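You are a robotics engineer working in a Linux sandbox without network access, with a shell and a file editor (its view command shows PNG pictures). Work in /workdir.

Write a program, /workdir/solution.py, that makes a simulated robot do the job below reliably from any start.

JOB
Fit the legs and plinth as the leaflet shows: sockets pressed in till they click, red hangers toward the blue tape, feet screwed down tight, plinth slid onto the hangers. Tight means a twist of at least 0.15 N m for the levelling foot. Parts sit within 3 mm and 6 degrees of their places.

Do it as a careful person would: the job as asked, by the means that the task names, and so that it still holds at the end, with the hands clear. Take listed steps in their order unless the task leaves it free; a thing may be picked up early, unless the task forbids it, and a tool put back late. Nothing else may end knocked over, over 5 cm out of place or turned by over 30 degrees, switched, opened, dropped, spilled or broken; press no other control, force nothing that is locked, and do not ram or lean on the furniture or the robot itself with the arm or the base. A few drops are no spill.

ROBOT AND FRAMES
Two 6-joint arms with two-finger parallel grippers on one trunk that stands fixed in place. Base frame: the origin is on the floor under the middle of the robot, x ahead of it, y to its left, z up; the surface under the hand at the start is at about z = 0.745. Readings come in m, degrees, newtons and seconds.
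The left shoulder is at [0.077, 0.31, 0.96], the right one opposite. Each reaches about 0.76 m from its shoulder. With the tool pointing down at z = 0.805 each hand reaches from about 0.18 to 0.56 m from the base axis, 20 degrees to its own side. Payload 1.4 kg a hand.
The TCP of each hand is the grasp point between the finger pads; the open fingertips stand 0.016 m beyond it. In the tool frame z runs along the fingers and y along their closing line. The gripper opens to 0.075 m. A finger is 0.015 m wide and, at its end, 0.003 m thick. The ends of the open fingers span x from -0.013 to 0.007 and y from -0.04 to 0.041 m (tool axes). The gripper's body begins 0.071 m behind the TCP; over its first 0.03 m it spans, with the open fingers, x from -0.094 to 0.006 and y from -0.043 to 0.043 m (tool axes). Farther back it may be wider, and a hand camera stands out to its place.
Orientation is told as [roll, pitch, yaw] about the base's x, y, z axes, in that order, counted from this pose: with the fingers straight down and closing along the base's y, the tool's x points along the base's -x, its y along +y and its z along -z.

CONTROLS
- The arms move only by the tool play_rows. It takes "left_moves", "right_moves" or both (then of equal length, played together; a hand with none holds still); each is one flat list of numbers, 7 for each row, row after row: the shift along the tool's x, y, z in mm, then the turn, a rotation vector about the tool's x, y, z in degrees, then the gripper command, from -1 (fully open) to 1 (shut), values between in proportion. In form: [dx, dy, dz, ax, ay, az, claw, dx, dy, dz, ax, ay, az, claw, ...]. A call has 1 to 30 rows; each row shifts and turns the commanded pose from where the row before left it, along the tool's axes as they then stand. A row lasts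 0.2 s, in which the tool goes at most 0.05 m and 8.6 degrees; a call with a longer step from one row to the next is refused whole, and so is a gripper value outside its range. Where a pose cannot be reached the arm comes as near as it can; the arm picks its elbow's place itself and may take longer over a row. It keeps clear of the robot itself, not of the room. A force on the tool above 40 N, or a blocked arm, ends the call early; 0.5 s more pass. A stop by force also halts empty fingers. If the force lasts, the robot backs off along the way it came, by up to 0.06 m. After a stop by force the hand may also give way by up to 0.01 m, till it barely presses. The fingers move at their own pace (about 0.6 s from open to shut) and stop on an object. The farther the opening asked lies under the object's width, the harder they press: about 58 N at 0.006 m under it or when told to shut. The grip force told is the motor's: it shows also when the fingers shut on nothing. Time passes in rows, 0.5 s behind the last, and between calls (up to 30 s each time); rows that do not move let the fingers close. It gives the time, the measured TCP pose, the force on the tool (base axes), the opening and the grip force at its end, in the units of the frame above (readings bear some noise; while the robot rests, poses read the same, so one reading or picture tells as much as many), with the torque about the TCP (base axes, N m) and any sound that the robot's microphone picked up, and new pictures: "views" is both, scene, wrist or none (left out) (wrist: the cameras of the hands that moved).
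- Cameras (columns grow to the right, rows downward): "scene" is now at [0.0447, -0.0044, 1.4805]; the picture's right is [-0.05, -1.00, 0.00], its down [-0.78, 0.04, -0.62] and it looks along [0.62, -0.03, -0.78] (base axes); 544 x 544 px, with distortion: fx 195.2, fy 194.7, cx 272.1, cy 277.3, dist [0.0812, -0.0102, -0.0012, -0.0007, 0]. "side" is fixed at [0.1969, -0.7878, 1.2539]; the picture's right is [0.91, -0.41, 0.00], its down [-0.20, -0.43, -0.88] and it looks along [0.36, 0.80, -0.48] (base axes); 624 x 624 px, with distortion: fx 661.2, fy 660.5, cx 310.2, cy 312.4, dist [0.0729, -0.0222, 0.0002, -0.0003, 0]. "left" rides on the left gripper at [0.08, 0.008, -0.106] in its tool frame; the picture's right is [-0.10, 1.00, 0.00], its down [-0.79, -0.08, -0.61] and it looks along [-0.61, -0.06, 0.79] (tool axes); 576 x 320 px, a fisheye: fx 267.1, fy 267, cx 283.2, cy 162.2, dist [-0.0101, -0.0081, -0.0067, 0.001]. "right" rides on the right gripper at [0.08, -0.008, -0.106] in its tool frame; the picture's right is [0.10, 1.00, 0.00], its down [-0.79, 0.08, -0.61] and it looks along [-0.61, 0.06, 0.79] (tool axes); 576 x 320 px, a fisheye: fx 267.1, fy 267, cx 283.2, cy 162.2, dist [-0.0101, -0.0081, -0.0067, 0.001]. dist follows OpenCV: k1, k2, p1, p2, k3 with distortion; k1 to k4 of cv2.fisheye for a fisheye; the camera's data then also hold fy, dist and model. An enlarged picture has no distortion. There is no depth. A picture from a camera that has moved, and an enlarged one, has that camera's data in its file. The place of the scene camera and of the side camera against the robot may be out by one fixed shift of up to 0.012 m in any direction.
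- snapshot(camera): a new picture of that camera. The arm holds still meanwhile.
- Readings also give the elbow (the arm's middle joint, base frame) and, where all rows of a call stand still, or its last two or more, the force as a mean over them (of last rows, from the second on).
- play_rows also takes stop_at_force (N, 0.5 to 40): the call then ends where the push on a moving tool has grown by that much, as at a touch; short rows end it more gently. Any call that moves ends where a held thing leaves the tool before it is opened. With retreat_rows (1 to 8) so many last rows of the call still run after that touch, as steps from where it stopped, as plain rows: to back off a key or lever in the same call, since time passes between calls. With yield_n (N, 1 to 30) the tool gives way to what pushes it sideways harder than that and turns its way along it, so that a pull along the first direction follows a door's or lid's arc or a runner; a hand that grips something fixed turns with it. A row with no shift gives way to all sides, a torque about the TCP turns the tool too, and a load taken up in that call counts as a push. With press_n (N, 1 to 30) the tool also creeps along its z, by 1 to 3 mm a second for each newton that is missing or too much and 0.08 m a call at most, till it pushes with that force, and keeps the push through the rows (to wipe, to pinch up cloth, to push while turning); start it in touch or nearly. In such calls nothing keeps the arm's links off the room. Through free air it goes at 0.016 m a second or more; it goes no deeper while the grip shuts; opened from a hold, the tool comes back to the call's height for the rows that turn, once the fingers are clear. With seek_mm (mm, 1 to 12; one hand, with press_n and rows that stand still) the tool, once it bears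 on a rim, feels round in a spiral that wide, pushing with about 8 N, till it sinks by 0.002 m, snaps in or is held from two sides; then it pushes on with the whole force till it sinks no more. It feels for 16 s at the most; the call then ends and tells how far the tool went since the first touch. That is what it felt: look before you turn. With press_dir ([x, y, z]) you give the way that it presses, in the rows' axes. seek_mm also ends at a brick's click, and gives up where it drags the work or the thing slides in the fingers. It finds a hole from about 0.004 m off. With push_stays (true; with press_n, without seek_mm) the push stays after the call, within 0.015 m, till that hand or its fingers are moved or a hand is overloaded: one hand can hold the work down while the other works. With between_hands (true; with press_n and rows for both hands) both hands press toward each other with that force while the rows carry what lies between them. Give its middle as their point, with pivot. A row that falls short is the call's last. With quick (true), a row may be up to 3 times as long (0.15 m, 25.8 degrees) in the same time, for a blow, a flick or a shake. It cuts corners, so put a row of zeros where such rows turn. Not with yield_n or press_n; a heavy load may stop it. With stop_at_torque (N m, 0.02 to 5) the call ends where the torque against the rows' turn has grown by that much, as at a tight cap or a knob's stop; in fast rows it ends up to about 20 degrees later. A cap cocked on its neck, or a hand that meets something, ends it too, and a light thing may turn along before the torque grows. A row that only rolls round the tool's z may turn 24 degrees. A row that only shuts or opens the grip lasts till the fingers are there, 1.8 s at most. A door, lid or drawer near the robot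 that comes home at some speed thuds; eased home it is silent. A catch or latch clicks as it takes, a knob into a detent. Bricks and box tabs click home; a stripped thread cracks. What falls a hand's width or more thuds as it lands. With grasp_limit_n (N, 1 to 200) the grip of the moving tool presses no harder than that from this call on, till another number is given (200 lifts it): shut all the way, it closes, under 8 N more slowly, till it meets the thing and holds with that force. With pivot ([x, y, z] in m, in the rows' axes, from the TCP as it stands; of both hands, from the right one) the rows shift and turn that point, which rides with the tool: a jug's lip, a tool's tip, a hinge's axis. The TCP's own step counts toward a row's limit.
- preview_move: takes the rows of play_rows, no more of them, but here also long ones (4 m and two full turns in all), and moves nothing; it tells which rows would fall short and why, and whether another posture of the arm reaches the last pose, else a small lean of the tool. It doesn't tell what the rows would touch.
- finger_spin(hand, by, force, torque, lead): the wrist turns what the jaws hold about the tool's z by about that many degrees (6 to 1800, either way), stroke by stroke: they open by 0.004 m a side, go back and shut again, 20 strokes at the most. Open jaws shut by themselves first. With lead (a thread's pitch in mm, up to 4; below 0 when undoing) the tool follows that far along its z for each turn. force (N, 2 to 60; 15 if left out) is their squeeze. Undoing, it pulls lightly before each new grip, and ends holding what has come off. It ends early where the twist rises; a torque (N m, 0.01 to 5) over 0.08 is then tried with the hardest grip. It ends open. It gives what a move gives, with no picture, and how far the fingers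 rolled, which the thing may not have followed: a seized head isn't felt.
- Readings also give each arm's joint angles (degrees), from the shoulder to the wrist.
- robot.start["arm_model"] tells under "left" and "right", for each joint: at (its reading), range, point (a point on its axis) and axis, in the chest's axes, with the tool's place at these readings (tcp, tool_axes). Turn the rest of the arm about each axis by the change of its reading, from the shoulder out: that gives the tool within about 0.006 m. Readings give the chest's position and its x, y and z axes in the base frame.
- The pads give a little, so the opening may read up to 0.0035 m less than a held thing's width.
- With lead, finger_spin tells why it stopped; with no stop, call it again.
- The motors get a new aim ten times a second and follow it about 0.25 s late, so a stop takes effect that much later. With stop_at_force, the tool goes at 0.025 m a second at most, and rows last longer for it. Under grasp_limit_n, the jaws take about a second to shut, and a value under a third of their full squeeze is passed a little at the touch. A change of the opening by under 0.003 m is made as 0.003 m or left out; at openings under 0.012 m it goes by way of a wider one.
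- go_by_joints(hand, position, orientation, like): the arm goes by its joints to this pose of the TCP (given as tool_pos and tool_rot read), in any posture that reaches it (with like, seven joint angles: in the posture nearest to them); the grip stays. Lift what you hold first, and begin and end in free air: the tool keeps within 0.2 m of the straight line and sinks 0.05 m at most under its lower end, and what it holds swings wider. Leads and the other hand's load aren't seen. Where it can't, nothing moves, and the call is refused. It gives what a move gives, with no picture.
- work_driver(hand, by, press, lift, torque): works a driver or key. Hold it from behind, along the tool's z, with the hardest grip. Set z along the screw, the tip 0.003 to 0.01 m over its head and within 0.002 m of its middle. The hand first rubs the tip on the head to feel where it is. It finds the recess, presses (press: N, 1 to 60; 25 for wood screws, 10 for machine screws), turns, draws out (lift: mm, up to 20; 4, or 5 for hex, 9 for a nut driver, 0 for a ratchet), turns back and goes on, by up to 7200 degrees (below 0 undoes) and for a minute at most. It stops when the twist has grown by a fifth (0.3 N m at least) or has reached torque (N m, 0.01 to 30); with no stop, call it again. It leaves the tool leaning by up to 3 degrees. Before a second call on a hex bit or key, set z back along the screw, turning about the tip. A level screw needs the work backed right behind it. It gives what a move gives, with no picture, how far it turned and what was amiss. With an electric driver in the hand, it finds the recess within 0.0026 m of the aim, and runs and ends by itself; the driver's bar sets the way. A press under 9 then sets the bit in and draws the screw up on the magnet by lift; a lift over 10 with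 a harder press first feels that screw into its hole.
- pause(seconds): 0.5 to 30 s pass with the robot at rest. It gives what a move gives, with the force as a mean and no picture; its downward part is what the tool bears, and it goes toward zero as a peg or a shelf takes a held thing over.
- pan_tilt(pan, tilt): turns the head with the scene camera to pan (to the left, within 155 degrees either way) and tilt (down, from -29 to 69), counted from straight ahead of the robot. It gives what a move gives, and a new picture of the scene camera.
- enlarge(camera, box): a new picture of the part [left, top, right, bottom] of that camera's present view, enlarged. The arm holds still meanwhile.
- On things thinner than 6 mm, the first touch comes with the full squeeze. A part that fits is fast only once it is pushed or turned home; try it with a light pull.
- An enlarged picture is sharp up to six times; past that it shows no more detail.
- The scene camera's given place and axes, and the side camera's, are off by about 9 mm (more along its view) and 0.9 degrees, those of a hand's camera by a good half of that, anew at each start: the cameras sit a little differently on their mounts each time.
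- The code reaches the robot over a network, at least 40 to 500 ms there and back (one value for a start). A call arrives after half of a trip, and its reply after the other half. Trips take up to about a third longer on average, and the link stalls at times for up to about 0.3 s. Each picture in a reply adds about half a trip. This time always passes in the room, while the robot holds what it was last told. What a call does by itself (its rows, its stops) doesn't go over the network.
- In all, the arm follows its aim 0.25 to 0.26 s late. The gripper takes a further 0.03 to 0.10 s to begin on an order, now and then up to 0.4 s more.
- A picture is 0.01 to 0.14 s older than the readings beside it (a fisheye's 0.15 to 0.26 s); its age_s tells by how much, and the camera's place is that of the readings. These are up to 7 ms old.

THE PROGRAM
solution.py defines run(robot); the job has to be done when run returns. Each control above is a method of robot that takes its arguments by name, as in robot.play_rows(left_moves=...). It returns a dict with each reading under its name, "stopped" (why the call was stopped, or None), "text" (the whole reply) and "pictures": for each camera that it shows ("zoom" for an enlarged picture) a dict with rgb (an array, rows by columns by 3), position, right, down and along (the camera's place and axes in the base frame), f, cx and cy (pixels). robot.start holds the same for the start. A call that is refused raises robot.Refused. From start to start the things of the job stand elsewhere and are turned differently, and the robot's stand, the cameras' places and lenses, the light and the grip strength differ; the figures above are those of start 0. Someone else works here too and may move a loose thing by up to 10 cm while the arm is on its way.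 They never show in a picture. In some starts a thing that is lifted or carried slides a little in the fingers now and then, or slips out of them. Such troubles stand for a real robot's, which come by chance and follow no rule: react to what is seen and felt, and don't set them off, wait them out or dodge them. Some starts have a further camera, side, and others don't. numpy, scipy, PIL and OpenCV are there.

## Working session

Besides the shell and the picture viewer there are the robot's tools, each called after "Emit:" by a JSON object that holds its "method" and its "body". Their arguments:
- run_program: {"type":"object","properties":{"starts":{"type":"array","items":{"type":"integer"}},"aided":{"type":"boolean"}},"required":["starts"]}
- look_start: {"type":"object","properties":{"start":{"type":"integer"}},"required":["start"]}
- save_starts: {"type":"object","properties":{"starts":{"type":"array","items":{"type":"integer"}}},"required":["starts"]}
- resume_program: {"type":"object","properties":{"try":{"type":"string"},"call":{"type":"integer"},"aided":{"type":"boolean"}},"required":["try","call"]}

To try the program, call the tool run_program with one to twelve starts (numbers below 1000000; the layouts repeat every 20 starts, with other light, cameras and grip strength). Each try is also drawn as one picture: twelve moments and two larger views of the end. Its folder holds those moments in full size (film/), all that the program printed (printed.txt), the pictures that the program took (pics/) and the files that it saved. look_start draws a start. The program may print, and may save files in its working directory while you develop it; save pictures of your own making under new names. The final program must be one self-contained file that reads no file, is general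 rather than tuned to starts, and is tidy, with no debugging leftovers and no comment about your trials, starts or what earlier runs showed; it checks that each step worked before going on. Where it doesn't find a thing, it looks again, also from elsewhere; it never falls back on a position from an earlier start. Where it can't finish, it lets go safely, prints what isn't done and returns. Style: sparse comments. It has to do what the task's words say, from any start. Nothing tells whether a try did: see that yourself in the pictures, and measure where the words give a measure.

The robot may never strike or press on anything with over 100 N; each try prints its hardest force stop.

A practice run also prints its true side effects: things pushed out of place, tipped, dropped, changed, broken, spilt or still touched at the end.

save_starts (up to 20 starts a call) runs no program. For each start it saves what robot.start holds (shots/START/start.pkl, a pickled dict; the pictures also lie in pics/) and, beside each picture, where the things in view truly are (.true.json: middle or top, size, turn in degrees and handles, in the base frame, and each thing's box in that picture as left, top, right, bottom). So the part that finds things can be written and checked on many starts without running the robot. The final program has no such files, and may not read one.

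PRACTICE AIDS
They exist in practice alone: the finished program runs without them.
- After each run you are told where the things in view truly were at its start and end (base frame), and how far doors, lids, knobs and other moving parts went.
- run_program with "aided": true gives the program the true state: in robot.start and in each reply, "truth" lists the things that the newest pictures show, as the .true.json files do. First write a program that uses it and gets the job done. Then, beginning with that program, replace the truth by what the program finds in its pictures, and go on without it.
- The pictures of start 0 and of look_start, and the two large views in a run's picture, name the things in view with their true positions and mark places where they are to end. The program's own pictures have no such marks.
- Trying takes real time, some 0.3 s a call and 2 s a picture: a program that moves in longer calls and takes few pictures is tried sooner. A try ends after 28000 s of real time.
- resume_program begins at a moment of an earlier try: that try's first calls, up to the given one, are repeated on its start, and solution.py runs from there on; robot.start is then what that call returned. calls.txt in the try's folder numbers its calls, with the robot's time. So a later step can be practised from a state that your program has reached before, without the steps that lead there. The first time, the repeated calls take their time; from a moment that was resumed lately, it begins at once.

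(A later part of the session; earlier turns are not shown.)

```bash
cd /workdir; ls runs | tail -15; grep "SURVEY\|LOC\|TROUBLE" runs/033_*/log.txt | cut -c1-220 | head -120
```

```text
027_start312
027_start314
027_start315
033_start1006
033_start1010
033_start1012
033_start1020
033_start1024
033_start1054
033_start1063
033_start1065
033_start1068
033_start1071
033_start1074
033_start1079
runs/033_start1006/log.txt:[21 8]     #1 SURVEY board [0.45 0.08] -90.66 0.99 missing [0, 0, 0, 0, 0] [('post', 'any way', 0.71), ('post', 'any way', 0.7), ('socket', 'any way', 0.66), ('socket', 'any way', 0.51)]
runs/033_start1006/log.txt:[56 93]     #12 SURVEY board [0.45 0.08] -90.67 0.99 missing [0, 0, 0, 0, 0] [('plinth', 'any way', 0.75), ('post', 'any way', 0.73), ('post', 'any way', 0.7), ('socket', 'any way', 0.66), ('so
runs/033_start1006/log.txt:[59 131] LOC post 0.89 2.2
runs/033_start1006/log.txt:[61 134] LOC post 0.14 0.27
runs/033_start1006/log.txt:[66 146] LOC plinth 1.5 1.66
runs/033_start1006/log.txt:[72 164] LOC post 1.06 1.15
runs/033_start1006/log.txt:[74 168] LOC post 0.29 0.42
runs/033_start1010/log.txt:[21 8]     #1 SURVEY board [ 0.46 -0.  ] -89.14 1.0 missing [0, 0, 0, 0, 0] []
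runs/033_start1010/log.txt:[56 80]     #12 SURVEY board [ 0.46 -0.  ] -89.14 1.0 missing [0, 0, 0, 0, 0] []
runs/033_start1010/log.txt:[59 92] LOC post 0.96 1.87
runs/033_start1010/log.txt:[61 96] LOC post 0.51 2.31
runs/033_start1010/log.txt:[63 99] LOC post 0.19 0.19
runs/033_start1010/log.txt:[65 103] LOC post 0.61 1.07
runs/033_start1010/log.txt:[70 118] LOC plinth 2.13 2.12
runs/033_start1012/log.txt:[15 8]     #1 SURVEY board [0.49 0.01] -90.83 0.98 missing [0, 0, 0, 0, 0] []
runs/033_start1012/log.txt:[48 70]     #12 SURVEY board [0.49 0.01] -90.83 0.99 missing [0, 0, 0, 0, 0] []
runs/033_start1012/log.txt:[51 79] LOC plinth 0.78 0.67
runs/033_start1012/log.txt:[56 93] LOC post 0.31 0.44
runs/033_start1012/log.txt:[58 96] LOC post 0.55 1.62
runs/033_start1012/log.txt:[60 98] LOC post 0.63 0.84
runs/033_start1012/log.txt:[62 104] LOC post 3.59 3.18
runs/033_start1020/log.txt:[15 8]     #1 SURVEY board [ 0.52 -0.  ] -93.49 0.99 missing [0, 0, 0, 0, 1] [('post', 'any way', 0.75)]
runs/033_start1020/log.txt:[48 93]     #12 SURVEY board [ 0.52 -0.  ] -93.47 0.99 missing [0, 0, 0, 0, 1] [('socket', 'any way', 0.74)]
runs/033_start1020/log.txt:[51 131] LOC post 0.69 2.38
runs/033_start1020/log.txt:[53 134] LOC post 3.02 2.15
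runs/033_start1020/log.txt:[55 141] LOC post 0.44 1.83
runs/033_start1020/log.txt:[57 145] LOC post 0.37 0.32
runs/033_start1024/log.txt:[21 8]     #1 SURVEY board [0.45 0.06] -13.69 1.0 missing [0, 0, 0, 0, 0] [('plinth', 'any way', 0.75), ('socket', 'any way', 0.75)]
runs/033_start1024/log.txt:[54 101]     #12 SURVEY board [0.45 0.06] -13.69 1.0 missing [0, 0, 0, 0, 0] [('plinth', 'any way', 0.75), ('socket', 'any way', 0.75)]
runs/033_start1024/log.txt:[57 129] LOC post 0.59 0.98
runs/033_start1024/log.txt:[59 132] LOC post 0.66 3.7
runs/033_start1024/log.txt:[61 138] LOC post 0.11 1.19
runs/033_start1024/log.txt:[63 142] LOC post 0.05 3.07
runs/033_start1024/log.txt:[68 157] LOC plinth 1.32 1.43
runs/033_start1054/log.txt:[15 8]     #1 SURVEY board [ 0.52 -0.1 ] -89.49 1.0 missing [0, 0, 0, 0, 0] [('socket', 'any way', 0.75), ('post', 'any way', 0.76)]
runs/033_start1054/log.txt:[48 90]     #12 SURVEY board [ 0.52 -0.1 ] -89.5 1.0 missing [0, 0, 0, 0, 0] [('socket', 'any way', 0.75)]
runs/033_start1054/log.txt:[51 104] LOC plinth 1.05 0.37
runs/033_start1054/log.txt:[56 118] LOC post 0.29 1.89
runs/033_start1054/log.txt:[58 122] LOC post 0.33 2.02
runs/033_start1054/log.txt:[60 126] LOC post 0.31 1.72
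runs/033_start1054/log.txt:[62 131] LOC post 0.44 0.43
runs/033_start1063/log.txt:[18 8]     #1 SURVEY board [ 0.42 -0.  ] -90.23 1.0 missing [0, 0, 0, 0, 0] [('socket', 'any way', 0.73), ('post', 'any way', 0.71)]
runs/033_start1063/log.txt:[53 82]     #12 SURVEY board [ 0.42 -0.  ] -90.24 1.0 missing [0, 0, 0, 0, 0] [('socket', 'any way', 0.73), ('post', 'any way', 0.72)]
runs/033_start1063/log.txt:[56 104] LOC plinth 1.41 1.34
runs/033_start1063/log.txt:[61 118] LOC post 0.98 0.73
runs/033_start1063/log.txt:[63 121] LOC post 0.93 1.51
runs/033_start1063/log.txt:[65 124] LOC post 0.91 1.12
runs/033_start1063/log.txt:[67 129] LOC post 0.91 2.41
runs/033_start1065/log.txt:[18 7]     #1 SURVEY board [0.53 0.12] -87.93 1.0 missing [0, 0, 0, 0, 0] []
runs/033_start1065/log.txt:[51 69]     #12 SURVEY board [0.53 0.12] -87.93 1.0 missing [0, 0, 0, 0, 0] []
runs/033_start1065/log.txt:[54 78] LOC post 0.45 2.5
runs/033_start1065/log.txt:[56 85] LOC post 1.01 1.1
runs/033_start1065/log.txt:[61 97] LOC plinth 1.59 1.66
runs/033_start1065/log.txt:[66 109] LOC post 0.5 2.73
runs/033_start1065/log.txt:[68 113] LOC post 2.11 1.93
runs/033_start1068/log.txt:[13 8]     #1 SURVEY board [ 0.45 -0.04] -88.46 1.0 missing [0, 0, 0, 0, 0] [('socket', 'any way', 0.75), ('post', 'any way', 0.76), ('post', 'any way', 0.74)]
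runs/033_start1068/log.txt:[46 87]     #12 SURVEY board [ 0.45 -0.04] -88.48 1.0 missing [0, 0, 0, 0, 0] [('socket', 'any way', 0.75)]
runs/033_start1068/log.txt:[49 101] LOC plinth 1.88 1.99
runs/033_start1068/log.txt:[54 115] LOC post 0.7 1.08
runs/033_start1068/log.txt:[56 119] LOC post 0.68 1.38
runs/033_start1068/log.txt:[58 122] LOC post 0.67 1.08
runs/033_start1068/log.txt:[60 125] LOC post 0.45 1.41
runs/033_start1071/log.txt:[13 8]     #1 SURVEY board [0.48 0.01] -90.05 1.0 missing [0, 0, 0, 0, 0] [('plinth', 'any way', 0.75), ('socket', 'any way', 0.75)]
runs/033_start1071/log.txt:[46 88]     #12 SURVEY board [0.48 0.01] -90.06 1.0 missing [0, 0, 0, 0, 0] []
runs/033_start1071/log.txt:[49 101] LOC post 0.73 0.91
runs/033_start1071/log.txt:[51 104] LOC post 0.47 0.66
runs/033_start1071/log.txt:[53 109] LOC post 0.28 0.48
runs/033_start1071/log.txt:[55 112] LOC post 2.41 2.35
runs/033_start1071/log.txt:[60 126] LOC plinth 1.61 1.6
runs/033_start1074/log.txt:[21 8]     #1 SURVEY board [ 0.51 -0.1 ] -89.89 0.99 missing [0, 0, 0, 0, 0] [('socket', 'any way', 0.75), ('post', 'any way', 0.76), ('socket', 'any way', 0.69)]
runs/033_start1074/log.txt:[54 88]     #12 SURVEY board [ 0.51 -0.1 ] -89.88 0.99 missing [0, 0, 0, 0, 0] [('post', 'any way', 0.76), ('socket', 'any way', 0.73), ('socket', 'any way', 0.69)]
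runs/033_start1074/log.txt:[57 116] LOC plinth 0.92 0.49
runs/033_start1074/log.txt:[62 129] LOC post 0.18 2.21
runs/033_start1074/log.txt:[64 132] LOC post 0.24 0.6
runs/033_start1074/log.txt:[66 135] LOC post 0.58 1.21
runs/033_start1074/log.txt:[68 140] LOC post 0.41 1.53
runs/033_start1079/log.txt:[15 8]     #1 SURVEY board [0.41 0.  ] -89.97 1.0 missing [0, 0, 0, 0, 1] [('socket', 'any way', 0.75), ('socket', 'any way', 0.74), ('post', 'any way', 0.7)]
runs/033_start1079/log.txt:[50 95]     #12 SURVEY board [0.41 0.  ] -89.97 1.0 missing [0, 0, 0, 0, 1] [('post', 'any way', 0.76), ('socket', 'any way', 0.73), ('socket', 'any way', 0.73), ('post', 'any way', 0.71)]
runs/033_start1079/log.txt:[53 136] LOC post 0.34 0.94
runs/033_start1079/log.txt:[55 138] LOC post 0.38 2.14
runs/033_start1079/log.txt:[57 141] LOC post 0.3 3.09
runs/033_start1079/log.txt:[59 144] LOC post 0.32 2.0
```

```bash
cd /workdir; cat src/f_scene.py
```

```text
# ---------------------------------------------------------------- what is where on the bench

BENCH = (0.14, 0.9, -0.68, 0.68)
MAT = (0.016, 0.0)
LEANING = {kind: [rot("y", tilt) for tilt in (18, 36, 56, 74, 125, 150)] for kind in PARTS}
LEANING[PLINTH] = [rot("x", tilt) for tilt in (-65, -35, 35, 65)]


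def mosaic(views, tint):
    """Views from one spot joined into one that looks straight down, 1 mm to a pixel, in the colours of `tint`."""
    x0, x1, y0, y1 = BENCH
    eye = views[0].T[:3, 3]
    xs, ys = np.arange(x1, x0, -MM, dtype=np.float32), np.arange(y1, y0, -MM, dtype=np.float32)
    P = np.stack(np.broadcast_arrays(xs[:, None], ys, np.float32(TRAY_Z)), -1)
    total, weights = np.zeros(P.shape, np.float32), np.full(P.shape[:2] + (1,), 1e-6, np.float32)
    coarse = P[::12, ::12].reshape(-1, 3)
    for view in views:
        u = view.project(coarse)
        shared = view.inside(u)
        if shared.sum() < 10:
            continue
        gain = np.nanmedian((tint(coarse[shared]) + 5) / (sample(cv2.blur(view.rgb, (5, 5)), u[shared][None])[0] + 5), axis=0)
        u = view.project(P)
        weight = np.clip(np.minimum(u, view.limit - u).min(-1, keepdims=True) / 30, 0, 1).astype(np.float32)**2
        total += sample(view.rgb, u) * gain * weight
        weights += weight
    pic = {"rgb": total / weights, "f": (eye[2] - TRAY_Z) / MM, "cx": (y1 - eye[1]) / MM, "cy": (x1 - eye[0]) / MM}
    return View(pic, pose(np.array([[0, -1, 0], [-1, 0, 0], [0, 0, -1]]), eye))


def without_specks(mask, width):
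    return cv2.morphologyEx(np.uint8(mask), cv2.MORPH_OPEN, np.ones((width, width)))


def colours(rgb):
    """Masks of the colours that matter, with the floor and the leaflet taken as white."""
    rgb = cv2.GaussianBlur(rgb, (0, 0), 1.0)
    middle = rgb[::4, 300:-300:4].reshape(-1, 3)
    paper = np.median(middle[middle[:, 2] >= np.percentile(middle[:, 2], 90)], axis=0)
    r, g, b = np.moveaxis(rgb / paper + 0.04, 2, 0)
    most, least = np.maximum(np.maximum(r, g), b), np.minimum(np.minimum(r, g), b)
    wood = np.median((b / r)[(b < 0.8 * r) & (r > 0.3)])
    green, red = (g > 1.06 * r) & (g > 1.03 * b), (r > 1.4 * g) & (r - g > 3 * (g - b))
    white, blue = (least > 0.86 * most) & (most > 0.6), (b > 1.4 * r) & (b > 1.15 * g)
    grey = without_specks((b > (wood + 0.06) * r) & (b < 1.3 * r) & (most < 0.62) & ~green, 2)
    brass = (cv2.morphologyEx(grey, cv2.MORPH_CLOSE, np.ones((15, 15))) > 0) & (b < (wood - 0.05) * r) & ~red
    return {"white": white, "grey": (grey > 0) | brass, "red": red, "green": green, "blue": blue}


def silhouette(shape, T, view):
    """The rows and columns of the pixels that a shape covers."""
    outlines = [np.round(view.project(apply(T, corners))).astype(np.int32) for corners in shape.boxes]
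    low, high = (np.clip(bound(np.concatenate(outlines), 0), -100, view.limit + 100) for bound in (np.min, np.max))
    patch = np.zeros((high - low + 1)[::-1], np.uint8)
    for o in outlines:
        cv2.fillConvexPoly(patch, cv2.convexHull(o - low), 1)
    rows, columns = np.nonzero(patch)
    return np.clip(rows + low[1], 0, view.limit[1]), np.clip(columns + low[0], 0, view.limit[0])


def blobs(mask, least):
    """The pixels (column, row) of each connected patch, the largest first."""
    _, labels, stats, _ = cv2.connectedComponentsWithStats(mask.astype(np.uint8))
    order = [i for i in np.argsort(-stats[:, cv2.CC_STAT_AREA]) if i and stats[i, cv2.CC_STAT_AREA] >= least]
    return [np.argwhere(labels == i)[:, ::-1] for i in order[:6]]


def heading(P):
    x, y = np.linalg.svd(P[:, :2] - P[:, :2].mean(0), full_matrices=False)[2][0]
    return math.degrees(math.atan2(y, x))


def tilts(kind, T, degrees=14):
    c = apply(T, kind.shape.middle) / MM
    return [about(rot(axis, side * degrees), c) @ T for axis in "xy" for side in (1, -1)]


def deeper(guesses, view, step, steps=(0, -1, 1)):
    """Each guess also nearer to the camera and farther from it."""
    return [moved(T, unit(T[:3, 3] - view.T[:3, 3]) * step * i) for T in guesses for i in steps]


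def right_way_round(kind, T, view, blockers):
    """Tells a post's brass end from its plain one, and the plinth's clip side from its front, by colour."""
    def tint(F, points, way):
        P = apply(F, np.array(points) * MM)
        P = P[view.inside(view.project(P)) & ~covered(P, view.T, blockers)]
        if len(P) > 5 and unit(view.T[:3, 3] - P.mean(0)) @ F[:3, :3] @ way > 0.2:
            return sample(view.rgb, view.project(P)[None])[0].T + 8
        return None

    if kind not in (POST, PLINTH):
        return T
    other = T @ (about(rot("y", 180), (0, 0, 39)) if kind is POST else about(rot("z", 180), (0, 8, 0)))
    votes = 0
    for F, vote in ((T, 1), (other, -1)):
        if kind is POST:
            ring = tint(F, np.c_[circle(9.4, n=16), np.full(16, 78)], UP)
            if ring is not None:
                votes += vote if np.percentile(ring[0] / ring[2], 60) > 1.4 else -vote
        else:
            clips, face = (tint(F, list(itertools.product(xs, [y], range(27, 48, 4))), [0, -1, 0])
                           for xs, y in (((-99, -95, -75, -71, 71, 75, 95, 99), -8.3), ((-50, -40, 40, 50), 0)))
            if clips is not None and face is not None:
                votes += vote if np.percentile(clips[1] / clips[0], 40) < np.median(face[1] / face[0]) - 0.07 else -vote
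    return other if votes < 0 else T


def on_clips(thing):
    return thing.kind is PLINTH and thing.T[2, 1] > 0.85


def off_axis(kind, T, seat, view):
    """How far a part is from its seat. Its distance from the camera is uncertain, so it is slid toward the seat's axis."""
    middle = apply(T, kind.shape.middle)
    ray, miss = unit(middle - view.T[:3, 3]), middle - apply(seat, kind.shape.middle)
    return miss - ray * np.clip(ray[:2] @ miss[:2] / (ray[:2] @ ray[:2] + 0.03), -5 * MM, 5 * MM)


class Scene:
    def __init__(self, robot):
        self.robot, self.places, self.lengthwise = robot, places(), np.zeros(3)
        self.forget()

    def forget(self):
        self.fix, self.loose = np.eye(4), []
        self.board = self.tray = self.leaflet = self.view = self.masks = None

    @property
    def fitted(self):
        return [place.thing for place in self.places if place.thing]

    @property
    def things(self):
        return self.loose + self.fitted + [t for t in (self.board, self.tray, self.leaflet) if t]

    def move_board(self, T):
        self.board.T = moved(level(T), UP * (BOARD_Z - T[2, 3]))
        for thing in self.fitted:
            thing.T = self.board.T @ thing.place.at

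    def assembly(self, without=None):
        """The floor with all that is fitted to it, as one shape."""
        whole = Shape(0)
        whole.add(BOARD.shape, np.eye(4))
        for thing in self.fitted:
            if thing is not without:
                whole.add(thing.kind.shape, thing.place.at)
        return whole.done()

    def ground(self, P):
        z = np.full(len(P), TABLE_Z)
        for thing, middle, half, top in ((self.tray, 0, (0.151, 0.416), TRAY_Z), (self.tray, MAT, (0.13, 0.144), TRAY_Z + 2 * MM),
                                         (self.board, 0, (0.129, 0.115), BOARD_Z)):
            if thing:
                z[(np.abs(apply(inv(thing.T), P)[:, :2] - middle) < half).all(1)] = top
        return z

    def grounded(self, shape, T, way=-UP):
        """T moved along `way` till the shape touches what lies under it."""
        for _ in range(2):
            P = apply(T, shape.corners)
            T = moved(T, way * (P[:, 2] - self.ground(P)).min() / -way[2])
        return T

    def settled(self, kind, T, within=9):
        """T turned into the nearest way of lying at rest, if that is within so many degrees."""
        ups = np.array([(rest @ same)[2, :3] for rest in kind.rests for same in kind.same]) @ T[:3, :3].T
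        up = ups[ups[:, 2].argmax()]
        if angle(up, UP) > within:
            return T
        upright = pose(turn(unit(np.cross(up, UP)) * math.radians(angle(up, UP))))
        return self.grounded(kind.shape, about(upright, apply(T, kind.shape.middle) / MM) @ T)

    def overview(self):
        plain = self.robot.snapshot(camera="scene")["pictures"]["scene"]
        area = BENCH if self.tray is None else (self.tray.T[0, 3] - 0.24, min(BENCH[1], self.tray.T[0, 3] + 0.33),
                                                self.tray.T[1, 3] - 0.6, self.tray.T[1, 3] + 0.6)
        u = pixels(plain, apply(inv(camera_pose(plain)), list(itertools.product(area[:2], area[2:], (TABLE_Z, 0.84)))))
        low, span, side = u.min(0), np.ptp(u, axis=0), 0.56 * plain["f"]
        counts = np.ceil(span / (0.92 * side)).astype(int)
        tiles, limit = [], np.array(plain["rgb"].shape[1::-1])
        for index in np.ndindex(*counts):
            middle = np.clip(low + span * (np.array(index) + 0.5) / counts, side / 2, limit - side / 2)
            box = [int(b) for b in (*(middle - side / 2), *(middle + side / 2))]
            tiles.append(self.robot.enlarge(camera="scene", box=box)["pictures"]["zoom"])
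        return mosaic([View(tile, camera_pose(tile)) for tile in tiles],
                      lambda P: sample(np.float32(plain["rgb"]), pixels(plain, apply(inv(camera_pose(plain)), P))[None])[0])

    def survey(self):
        """Finds everything anew. The arms have to be out of the way."""
        self.lengthwise = next((thing.T[:3, 0] for thing in self.things if thing.kind is PLINTH), self.lengthwise)
        self.view = view = self.overview()
        given, view.T = view.T, self.fix @ view.T
        masks = self.masks = colours(view.rgb)
        self.find_board(view, masks["blue"])
        if self.tray is None:
            self.find_tray(view)
            self.fix = view.T @ inv(given)
            self.find_board(view, masks["blue"])
            self.find_leaflet(view, masks["white"])
        self.check_places(view)
        before, self.loose = self.loose, []
        self.find_parts(view, self.searched(view), before)

    def find_more(self, close, hand):
        """Adds the missing parts that show in a view from a hand."""
        def plain(P):
            near = np.linalg.norm(P - close.T[:3, 3], axis=1) < 0.36
            near[near] = ~covered(P[near], close.T, [(*hand[:2], 5 * MM)])
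            return near

        view = mosaic([close], lambda P: np.where(plain(P)[:, None], sample(self.view.rgb, self.view.project(P)[None])[0], np.nan))
        free = self.searched(view)
        free[free] = plain(view.on_plane(np.argwhere(free)[:, ::-1], TRAY_Z))
        self.masks = colours(np.where(free[..., None], view.rgb, self.view.rgb))
        self.find_parts(view, free, (), [hand], 0.72)

    def find_board(self, view, blue):
        guesses = [self.board.T] if self.board else []
        for tape in blobs(blue, 700)[:2]:
            P = view.on_plane(tape, BOARD_Z)
            guesses += [pose(rot("z", heading(P) + back), P.mean(0)) @ shift(y=-0.1146) for back in (0, 180)]
        found = Fit(None)
        if guesses:
            guesses = deeper(guesses, view, 12 * MM, range(-1, 2) if self.tray else range(-8, 9))
            found = search(self.assembly(), guesses, [view], spread([20, 20, 8], [0.3, 0.3, 3]), (), 0.02, 6)
        if not found.good(0.55):
            raise Trouble("the floor is not to be seen")
        self.board = self.board or Thing(BOARD, found.T)
        ray = view.T[:3, 3] - found.T[:3, 3]
        self.move_board(moved(found.T, ray * (BOARD_Z - found.T[2, 3]) / ray[2]))
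        self.board_fit = found

    def find_tray(self, view):
        """The tray is large and level, so it also shows how the scene camera truly stands."""
        view.T = raised(view.T, BOARD_Z - self.board_fit.T[2, 3])
        guesses = [pose(rot("z", yaw), [*self.board.T[:2, 3], TRAY_Z]) for yaw in np.arange(-8, 8.1, 0.8)]
        blockers = [self.board.blocker(8 * MM)]
        found = search(TRAY.shape, guesses, [view], spread(20, 1.5), blockers, 0.13, 5)
        found = fit(TRAY.shape, found.T, [view], spread(20, 1.5), blockers)
        if not found.good(0.4):
            raise Trouble("the tray is not to be seen")
        self.tray = Thing(TRAY, pose(level(found.T), [*found.T[:2, 3], TRAY_Z]))
        view.T = self.tray.T @ inv(found.T) @ view.T
        self.tray_fit = found  #DBG

    def find_leaflet(self, view, white):
        white[silhouette(BOARD.shape, self.board.T, view)] = False
        sheet = np.zeros(white.shape, np.uint8)
        for blob in blobs(without_specks(white, 4), 1500):
            x, y, _ = apply(inv(self.tray.T), view.on_plane(blob.mean(0), TRAY_Z))
            if x > 0.16 and abs(y) < 0.32:
                sheet[blob[:, 1], blob[:, 0]] = 1
        cv2.fillConvexPoly(sheet, cv2.convexHull(np.argwhere(sheet)[:, ::-1].astype(np.int32).reshape(-1, 1, 2)), 1)
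        pic = {"rgb": np.repeat(sheet[..., None] * 200, 3, 2), "f": view.f, "cx": view.centre[0], "cy": view.centre[1]}
        P = view.on_plane(np.argwhere(sheet)[::20, ::-1], TABLE_Z)
        low = P[P[:, 0] < P[:, 0].min() + 0.09]
        guesses = [pose(rot("z", yaw) @ rot("y", -60), [P[:, 0].min() + 0.01, (low[:, 1].min() + low[:, 1].max()) / 2, TABLE_Z])
                   for yaw in range(-12, 13)]
        outline, prior = [View(pic, view.T)], spread([20, 20, 0.5], [0.1, 0.3, 3])
        found = search(LEAFLET.shape, guesses, outline, prior, (), 0.04, 6)
        found = fit(LEAFLET.shape, found.T, outline, prior, reaches=(24, 16, 12, 8, 4, 3))
        self.leaflet = Thing(LEAFLET, found.T)
        self.leaflet_fit = found  #DBG

    def check_places(self, view):
        """Gives up the places whose parts have gone from them, and takes on parts that have been left at theirs."""
        for place in reversed(self.places):
            if place.thing and not any(other.thing and other.base is place for other in self.places):
                blockers = [thing.blocker() for thing in self.fitted if thing is not place.thing]
                found = search(place.kind.shape, [place.thing.T], [view], spread(3, 2), blockers, 5 * MM)
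                log("  still", place.kind.name, found.support, found.count)  #DBG
                if found.count > 40 and found.support < 0.45:
                    place.clear()
        for place in self.places:
            if place.tries and not place.thing and (place.base is None or place.base.thing):
                kind, seat = place.kind, self.board.T @ place.T
                guesses = [raised(seat, z) for z in np.linspace(0, TOUCH[kind], 12)]
                found = search(kind.shape, guesses, [view], spread(1.5, 2), [thing.blocker() for thing in self.fitted], 2 * MM)
                miss = off_axis(kind, found.T, seat, view)
                colour = self.masks[kind.colour][silhouette(kind.shape, found.T, view)].mean()
                log("  left?", kind.name, found.support, found.count, miss / MM, colour)  #DBG
                if found.good(0.72, 40) and size(miss[:2]) < 3 * MM and miss[2] < TOUCH[kind] - 1 * MM and colour > 0.4:
                    place.fill(Thing(kind, found.T), miss[2])
        self.move_board(self.board.T)

    def agreement(self, kind, T, view, free):
        """How well a part at T covers its colour, and no more."""
        mask, patch = self.masks[kind.colour], silhouette(kind.shape, T, view)
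        if not free[patch].any():
            return 0.0
        window = tuple(slice(max(0, i.min() - 6), i.max() + 7) for i in patch)
        inside = np.zeros(mask[window].shape, np.uint8)
        inside[patch[0] - window[0].start, patch[1] - window[1].start] = 1
        band = cv2.dilate(inside, np.ones((11, 11))) > cv2.dilate(inside, np.ones((3, 3)))
        spill = (mask & free)[window][band].mean() if band.any() else 1
        return mask[patch][free[patch]].mean() * min(1, 2.5 * free[patch].mean()) * (1 - spill)

    def examine(self, kind, T, view, free, blockers):
        """Fits a part near T that lies on the bench, perhaps tilted on an edge."""
        prior, best = spread([10, 10, 1], 6), Fit(T)
        for start in [T] + tilts(kind, T):
            for reaches in ((6, 4, 3), (3, 2, 2)):
                start = self.grounded(kind.shape, start, unit(apply(start, kind.shape.middle) - view.T[:3, 3]))
                if reaches[0] > 3:
                    start = slide(kind.shape, start, view, blockers, 8)[1]
                found = fit(kind.shape, start, [view], prior, blockers, reaches=reaches)
                start = right_way_round(kind, found.T, view, blockers)
            found.merit = found.support * (found.count > 24) * self.agreement(kind, found.T, view, free)**0.5
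            best = max(best, found, key=lambda f: f.merit)
            if not 0.4 < best.merit < 0.9:
                break
        return best

    def sightings(self, kind, view, free, rests, blockers):
        """Fits of a part, lying in one of the given ways, wherever its colour shows."""
        mask = without_specks(self.masks[kind.colour] & free, 3 if kind is HANGER else 9)
        if kind is PLINTH:
            groups = [(blob.mean(0), [rot("z", heading(view.on_plane(blob, TRAY_Z)) + d) @ rest
                                      for d in np.arange(-12, 13, 1.5) for rest in rests]) for blob in blobs(mask, 1500)]
        else:
            turns = [T for rest in rests for T in kind.lying(rest, 15)]
            dense = cv2.blur(np.float32(mask), (18, 18))[::20, ::20] > (0.25 if kind is HANGER else 0.45)
            groups = [(cell[::-1] * 20, turns) for cell in np.argwhere(dense)]
        slid = []
        for u, turns in groups[::-1][:150]:
            way, tries = unit(view.rays(u)), []
            for T in turns:
                T = self.grounded(kind.shape, moved(T, view.on_plane(u, 0.78) - apply(T, kind.shape.middle)), way)
                tries.append(slide(kind.shape, T, view, blockers[-1:], 30 if kind is PLINTH else 14))
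            slid += [(score * self.agreement(kind, T, view, free), T) for score, T in sorted(tries, key=lambda s: -s[0])[:5]]
        chosen = []
        for _, T in sorted(slid, key=lambda s: -s[0]):
            gaps = [size(apply(T, kind.shape.middle) - apply(other, kind.shape.middle)) for other in chosen]
            if len(chosen) < 4 + 4 * self.missing(kind) and np.sum(np.less(gaps, 15 * MM)) < 3:
                chosen.append(T)
        return [self.examine(kind, T, view, free, blockers) for T in chosen]

    def searched(self, view):
        """The pixels in which parts are looked for: on the tray or near it, and not on what is known."""
        rows, columns = np.indices(view.rgb.shape[:2], np.float32)
        P = view.on_plane(np.stack([columns, rows], -1), TRAY_Z)
        x, y, _ = np.moveaxis(apply(inv(self.tray.T), P), 2, 0)
        free = (x > -0.2) & (x < 0.36) & (np.abs(y) < 0.58) & (cv2.erode(view.rgb.max(2), np.ones((9, 9))) > 0)
        x, y, _ = np.moveaxis(apply(inv(level(self.leaflet.T)), P), 2, 0)
        free &= (x < 0.02) | (np.abs(y) > 0.215)
        free[silhouette(LEAFLET.shape, self.leaflet.T @ shift(x=0.1), view)] = False
        for thing in self.fitted + self.loose:
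            free[silhouette(thing.kind.shape, thing.T, view)] = False
        return free

    def find_parts(self, view, free, before, screens=(), doubtful=0.5):
        for stage, least in (("as before", 0.76), ("as usual", 0.76), ("lying", 0.76), ("any way", doubtful)):
            late = stage in ("lying", "any way")
            blockers = [thing.blocker() for thing in (self.loose + self.fitted if late else []) + [self.leaflet]] + list(screens)
            found = []
            for kind in (k for k in PARTS if self.missing(k)):
                if stage == "as before":
                    fits = [self.examine(kind, thing.T, view, free, blockers) for thing in before if thing.kind is kind]
                else:
                    rests = {"as usual": kind.rests[:1], "lying": kind.rests, "any way": kind.rests + LEANING[kind]}[stage]
                    fits = self.sightings(kind, view, free, rests, blockers)
                found += [(kind, f) for f in fits]
            for kind, f in sorted(found, key=lambda c: -c[1].merit * c[1].count**0.1):
                merit = f.support * self.agreement(kind, f.T, view, free)**0.5
                thing = Thing(kind, f.T)
                if on_clips(thing) and f.T[:3, 0] @ self.lengthwise < 0:
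                    # Its two long edges look alike, but in falling over it keeps the way that its length points.
                    thing.T = f.T @ about(rot("y", 180), (0, 8, 44))
                apart = all(size(other.middle - thing.middle) > 15 * MM for other in self.loose)
                if self.missing(kind) and f.count > 24 and merit > least and apart:
                    self.loose.append(thing)
                    thing.info = (stage, f.support, merit)  #DBG
                    free[silhouette(kind.shape, f.T, view)] = False
        self.free = free  #DBG

    def missing(self, kind):
        return kind.number - sum(thing.kind is kind for thing in self.things)
```

```bash
cd /workdir; cat replay.py; cat t20.py | head -80; cat all20.sh; cat build.sh; cat final.sh; ls runs | awk -F_ '{print $1}' | sort | uniq -c; df -h /workdir /tmp
```

```text
# exec(open('replay.py').read()); R=Replay('021_start141') : answers calls in recorded order
import glob,pickle,re,sys,time,traceback,os
for _f in sorted(glob.glob('/workdir/src/*.py')): exec(compile(open(_f).read(),_f,'exec'))
np.set_printoptions(precision=3,suppress=True,linewidth=200)
def log(*a): print(*a)
def mmdeg(x): return x*np.r_[[1000]*3,[57.3]*3]
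def dbg(name,view,shape,T,found,blockers=()): print('   #',name,f'{found.support:.2f}/{found.count}',np.round(mmdeg(offset(T,found.T)),1))
def dbg_scene(s): print('   SURVEY',[s.missing(k) for k in PARTS])
def dbg_more(s): print('    MORE missing',[s.missing(k) for k in PARTS],[(t.kind.name,t.info,t.T[:3,3]) for t in s.loose[-2:] if hasattr(t,'info')])
KN={k.name:k for k in PARTS+(BOARD,TRAY,LEAFLET)}
class End(BaseException): pass
class Replay:
    class Refused(Exception): pass
    def __init__(s,run):
        s.dir=f'/workdir/runs/{run}';s.rec=pickle.load(open(s.dir+'/rec.pkl','rb'));s.i=0;s.names=dict(zip([i for i,r in enumerate(s.rec) if r.get('pictures')],sorted({os.path.basename(f).split('_')[0] for f in glob.glob(s.dir+'/pics/*.png')},key=int)));s.start=s.get(0)
    def get(s,i):
        r=dict(s.rec[i]);r['pictures']={c:dict(p) for c,p in r.get('pictures',{}).items()}
        for c,p in r['pictures'].items(): p['rgb']=cv2.imread(f'{s.dir}/pics/{s.names[i]}_{c}.png')[:,:,::-1].copy()
        return r
    def __getattr__(s,name):
        def f(**k):
            s.i+=1
            if s.i>=len(s.rec): raise End('end')
            if s.rec[s.i]['call']!=name: raise End(f"call {s.i}: {name} vs {s.rec[s.i]['call']}")
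            return s.get(s.i)
        return f
from dv import *
NAME={'socket':(SOCKET,(0,0,8)),'post':(POST,(0,0,39)),'hanger':(HANGER,(0,7.5,8)),'levelling':(FOOT,(0,0,14.5)),'short':(PLINTH,(0,4,44))}
def run_of(n): return os.path.basename(glob.glob(f'runs/00[67]_start{n+20}')[0])
def scene_of(n):
    r=load(run_of(n));s=Scene(None);plain=r[0]['pictures']['scene'];v=mosaic([View(x['pictures']['zoom'],camera_pose(x['pictures']['zoom'])) for x in r[1:] if x.get('tag')=='tile'],lambda P: sample(np.float32(plain['rgb']), pixels(plain, apply(inv(camera_pose(plain)), P))[None])[0])
    s.overview=lambda:v;s.survey();return s,r[0]['truth']
def picture(s):
    im=draw(s.view,[(t.kind.shape,t.T) for t in s.things],1,.7)
    m=np.dstack([s.masks['grey'],s.masks['green'],s.masks['red']]).astype(np.uint8)*255;m[~s.free]//=2
    return im,m
if __name__=='__main__':
    ims=[]
    for n in map(int,sys.argv[1:]):
        t0=time.time();s,tr=scene_of(n);b=[t for t in tr if 'floor' in t['name']][0];d=s.board.T[:3,3]-b['centre'];d[2]=0
        pl=[x for x in s.loose if x.kind is PLINTH];tp=[t for t in tr if 'short' in t['name']][0]
        yw=math.degrees((apply(pl[0].T,[0,.004,.044])-d-tp['centre'])[0]/.38) if pl else 0
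        W=pose(None,b['centre'])@rot('z',-yw)@pose(None,-d-b['centre'])
        out=[];errs=[]
        for t in tr:
            for k,(kind,c) in NAME.items():
                if k in t['name'] and not(k=='socket' and 'post' in t['name']):
                    c=[(size(apply(W@x.T,np.array(c)*MM)-t['centre'])/MM,x) for x in s.loose if x.kind is kind];e,x=min(c,key=lambda a:a[0]) if c else(999,None)
                    tilt=angle(x.T[:3,2],UP) if x else 0
                    if kind is HANGER: tilt=min(tilt,180-tilt)
                    errs.append(e)
                    if e>7 or abs(tilt-t['tilt'])>7 or x.info[2]<.7 or (kind is PLINTH and abs(wrap(yaw_of(x.T)-t['yaw']))>5): out.append(f"{kind.name} e{e:.0f} tilt {tilt:.0f}/{t['tilt']} {(x.info[0],np.round(x.info[1:],2)) if x else ''}")
        print(n,f'{time.time()-t0:.0f}s board {s.board_fit.support:.2f} tray {s.tray_fit.support:.2f} leaf {s.leaflet_fit.support:.2f} med {np.median(errs):.1f}',*out,sep=' | ',flush=True)
        ims+=picture(s);s.view=s.masks=s.free=s.overview=None;s.robot=None;pickle.dump(([(t.kind.name,t.T) for t in s.things]),open(f'shots/scene{n}.pkl','wb'))
        cv2.imwrite(f'/tmp/s{n}.jpg',ims[-2]);cv2.imwrite(f'/tmp/m{n}.jpg',ims[-1])
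    sheet(ims[:4],'/tmp/a.png',2,900)
(python3 t20.py 0 1 2 3 4 5 6 7 8 9 > /tmp/o1 2>&1 &  python3 t20.py 10 11 12 13 14 15 16 17 18 19 > /tmp/o2 2>&1; wait); cat /tmp/o1 /tmp/o2 | sed 's/array//g' | cut -c1-330
#!/bin/sh
# ./build.sh [extra files] : src/*.py (+ dev extras) -> solution.py
cat src/*.py "$@" > solution.py
python3 -m py_compile solution.py
#!/bin/sh
# src/*.py without the #DBG lines -> solution.py
cat src/*.py | grep -v '#DBG$' > solution.py
python3 -m py_compile solution.py
      1 002
      1 003
      2 004
      2 005
     12 006
      8 007
      1 008
      6 009
      1 010
      1 011
      4 012
      3 013
      6 014
      1 015
      6 016
      8 017
      4 018
      1 019
     12 020
     10 021
      8 023
     10 024
     10 025
      1 026
     10 027
     12 033
Filesystem      Size  Used Avail Use% Mounted on
/dev/vda        252G   12G   70G  15% /
/dev/vda        252G   12G   70G  15% /
```

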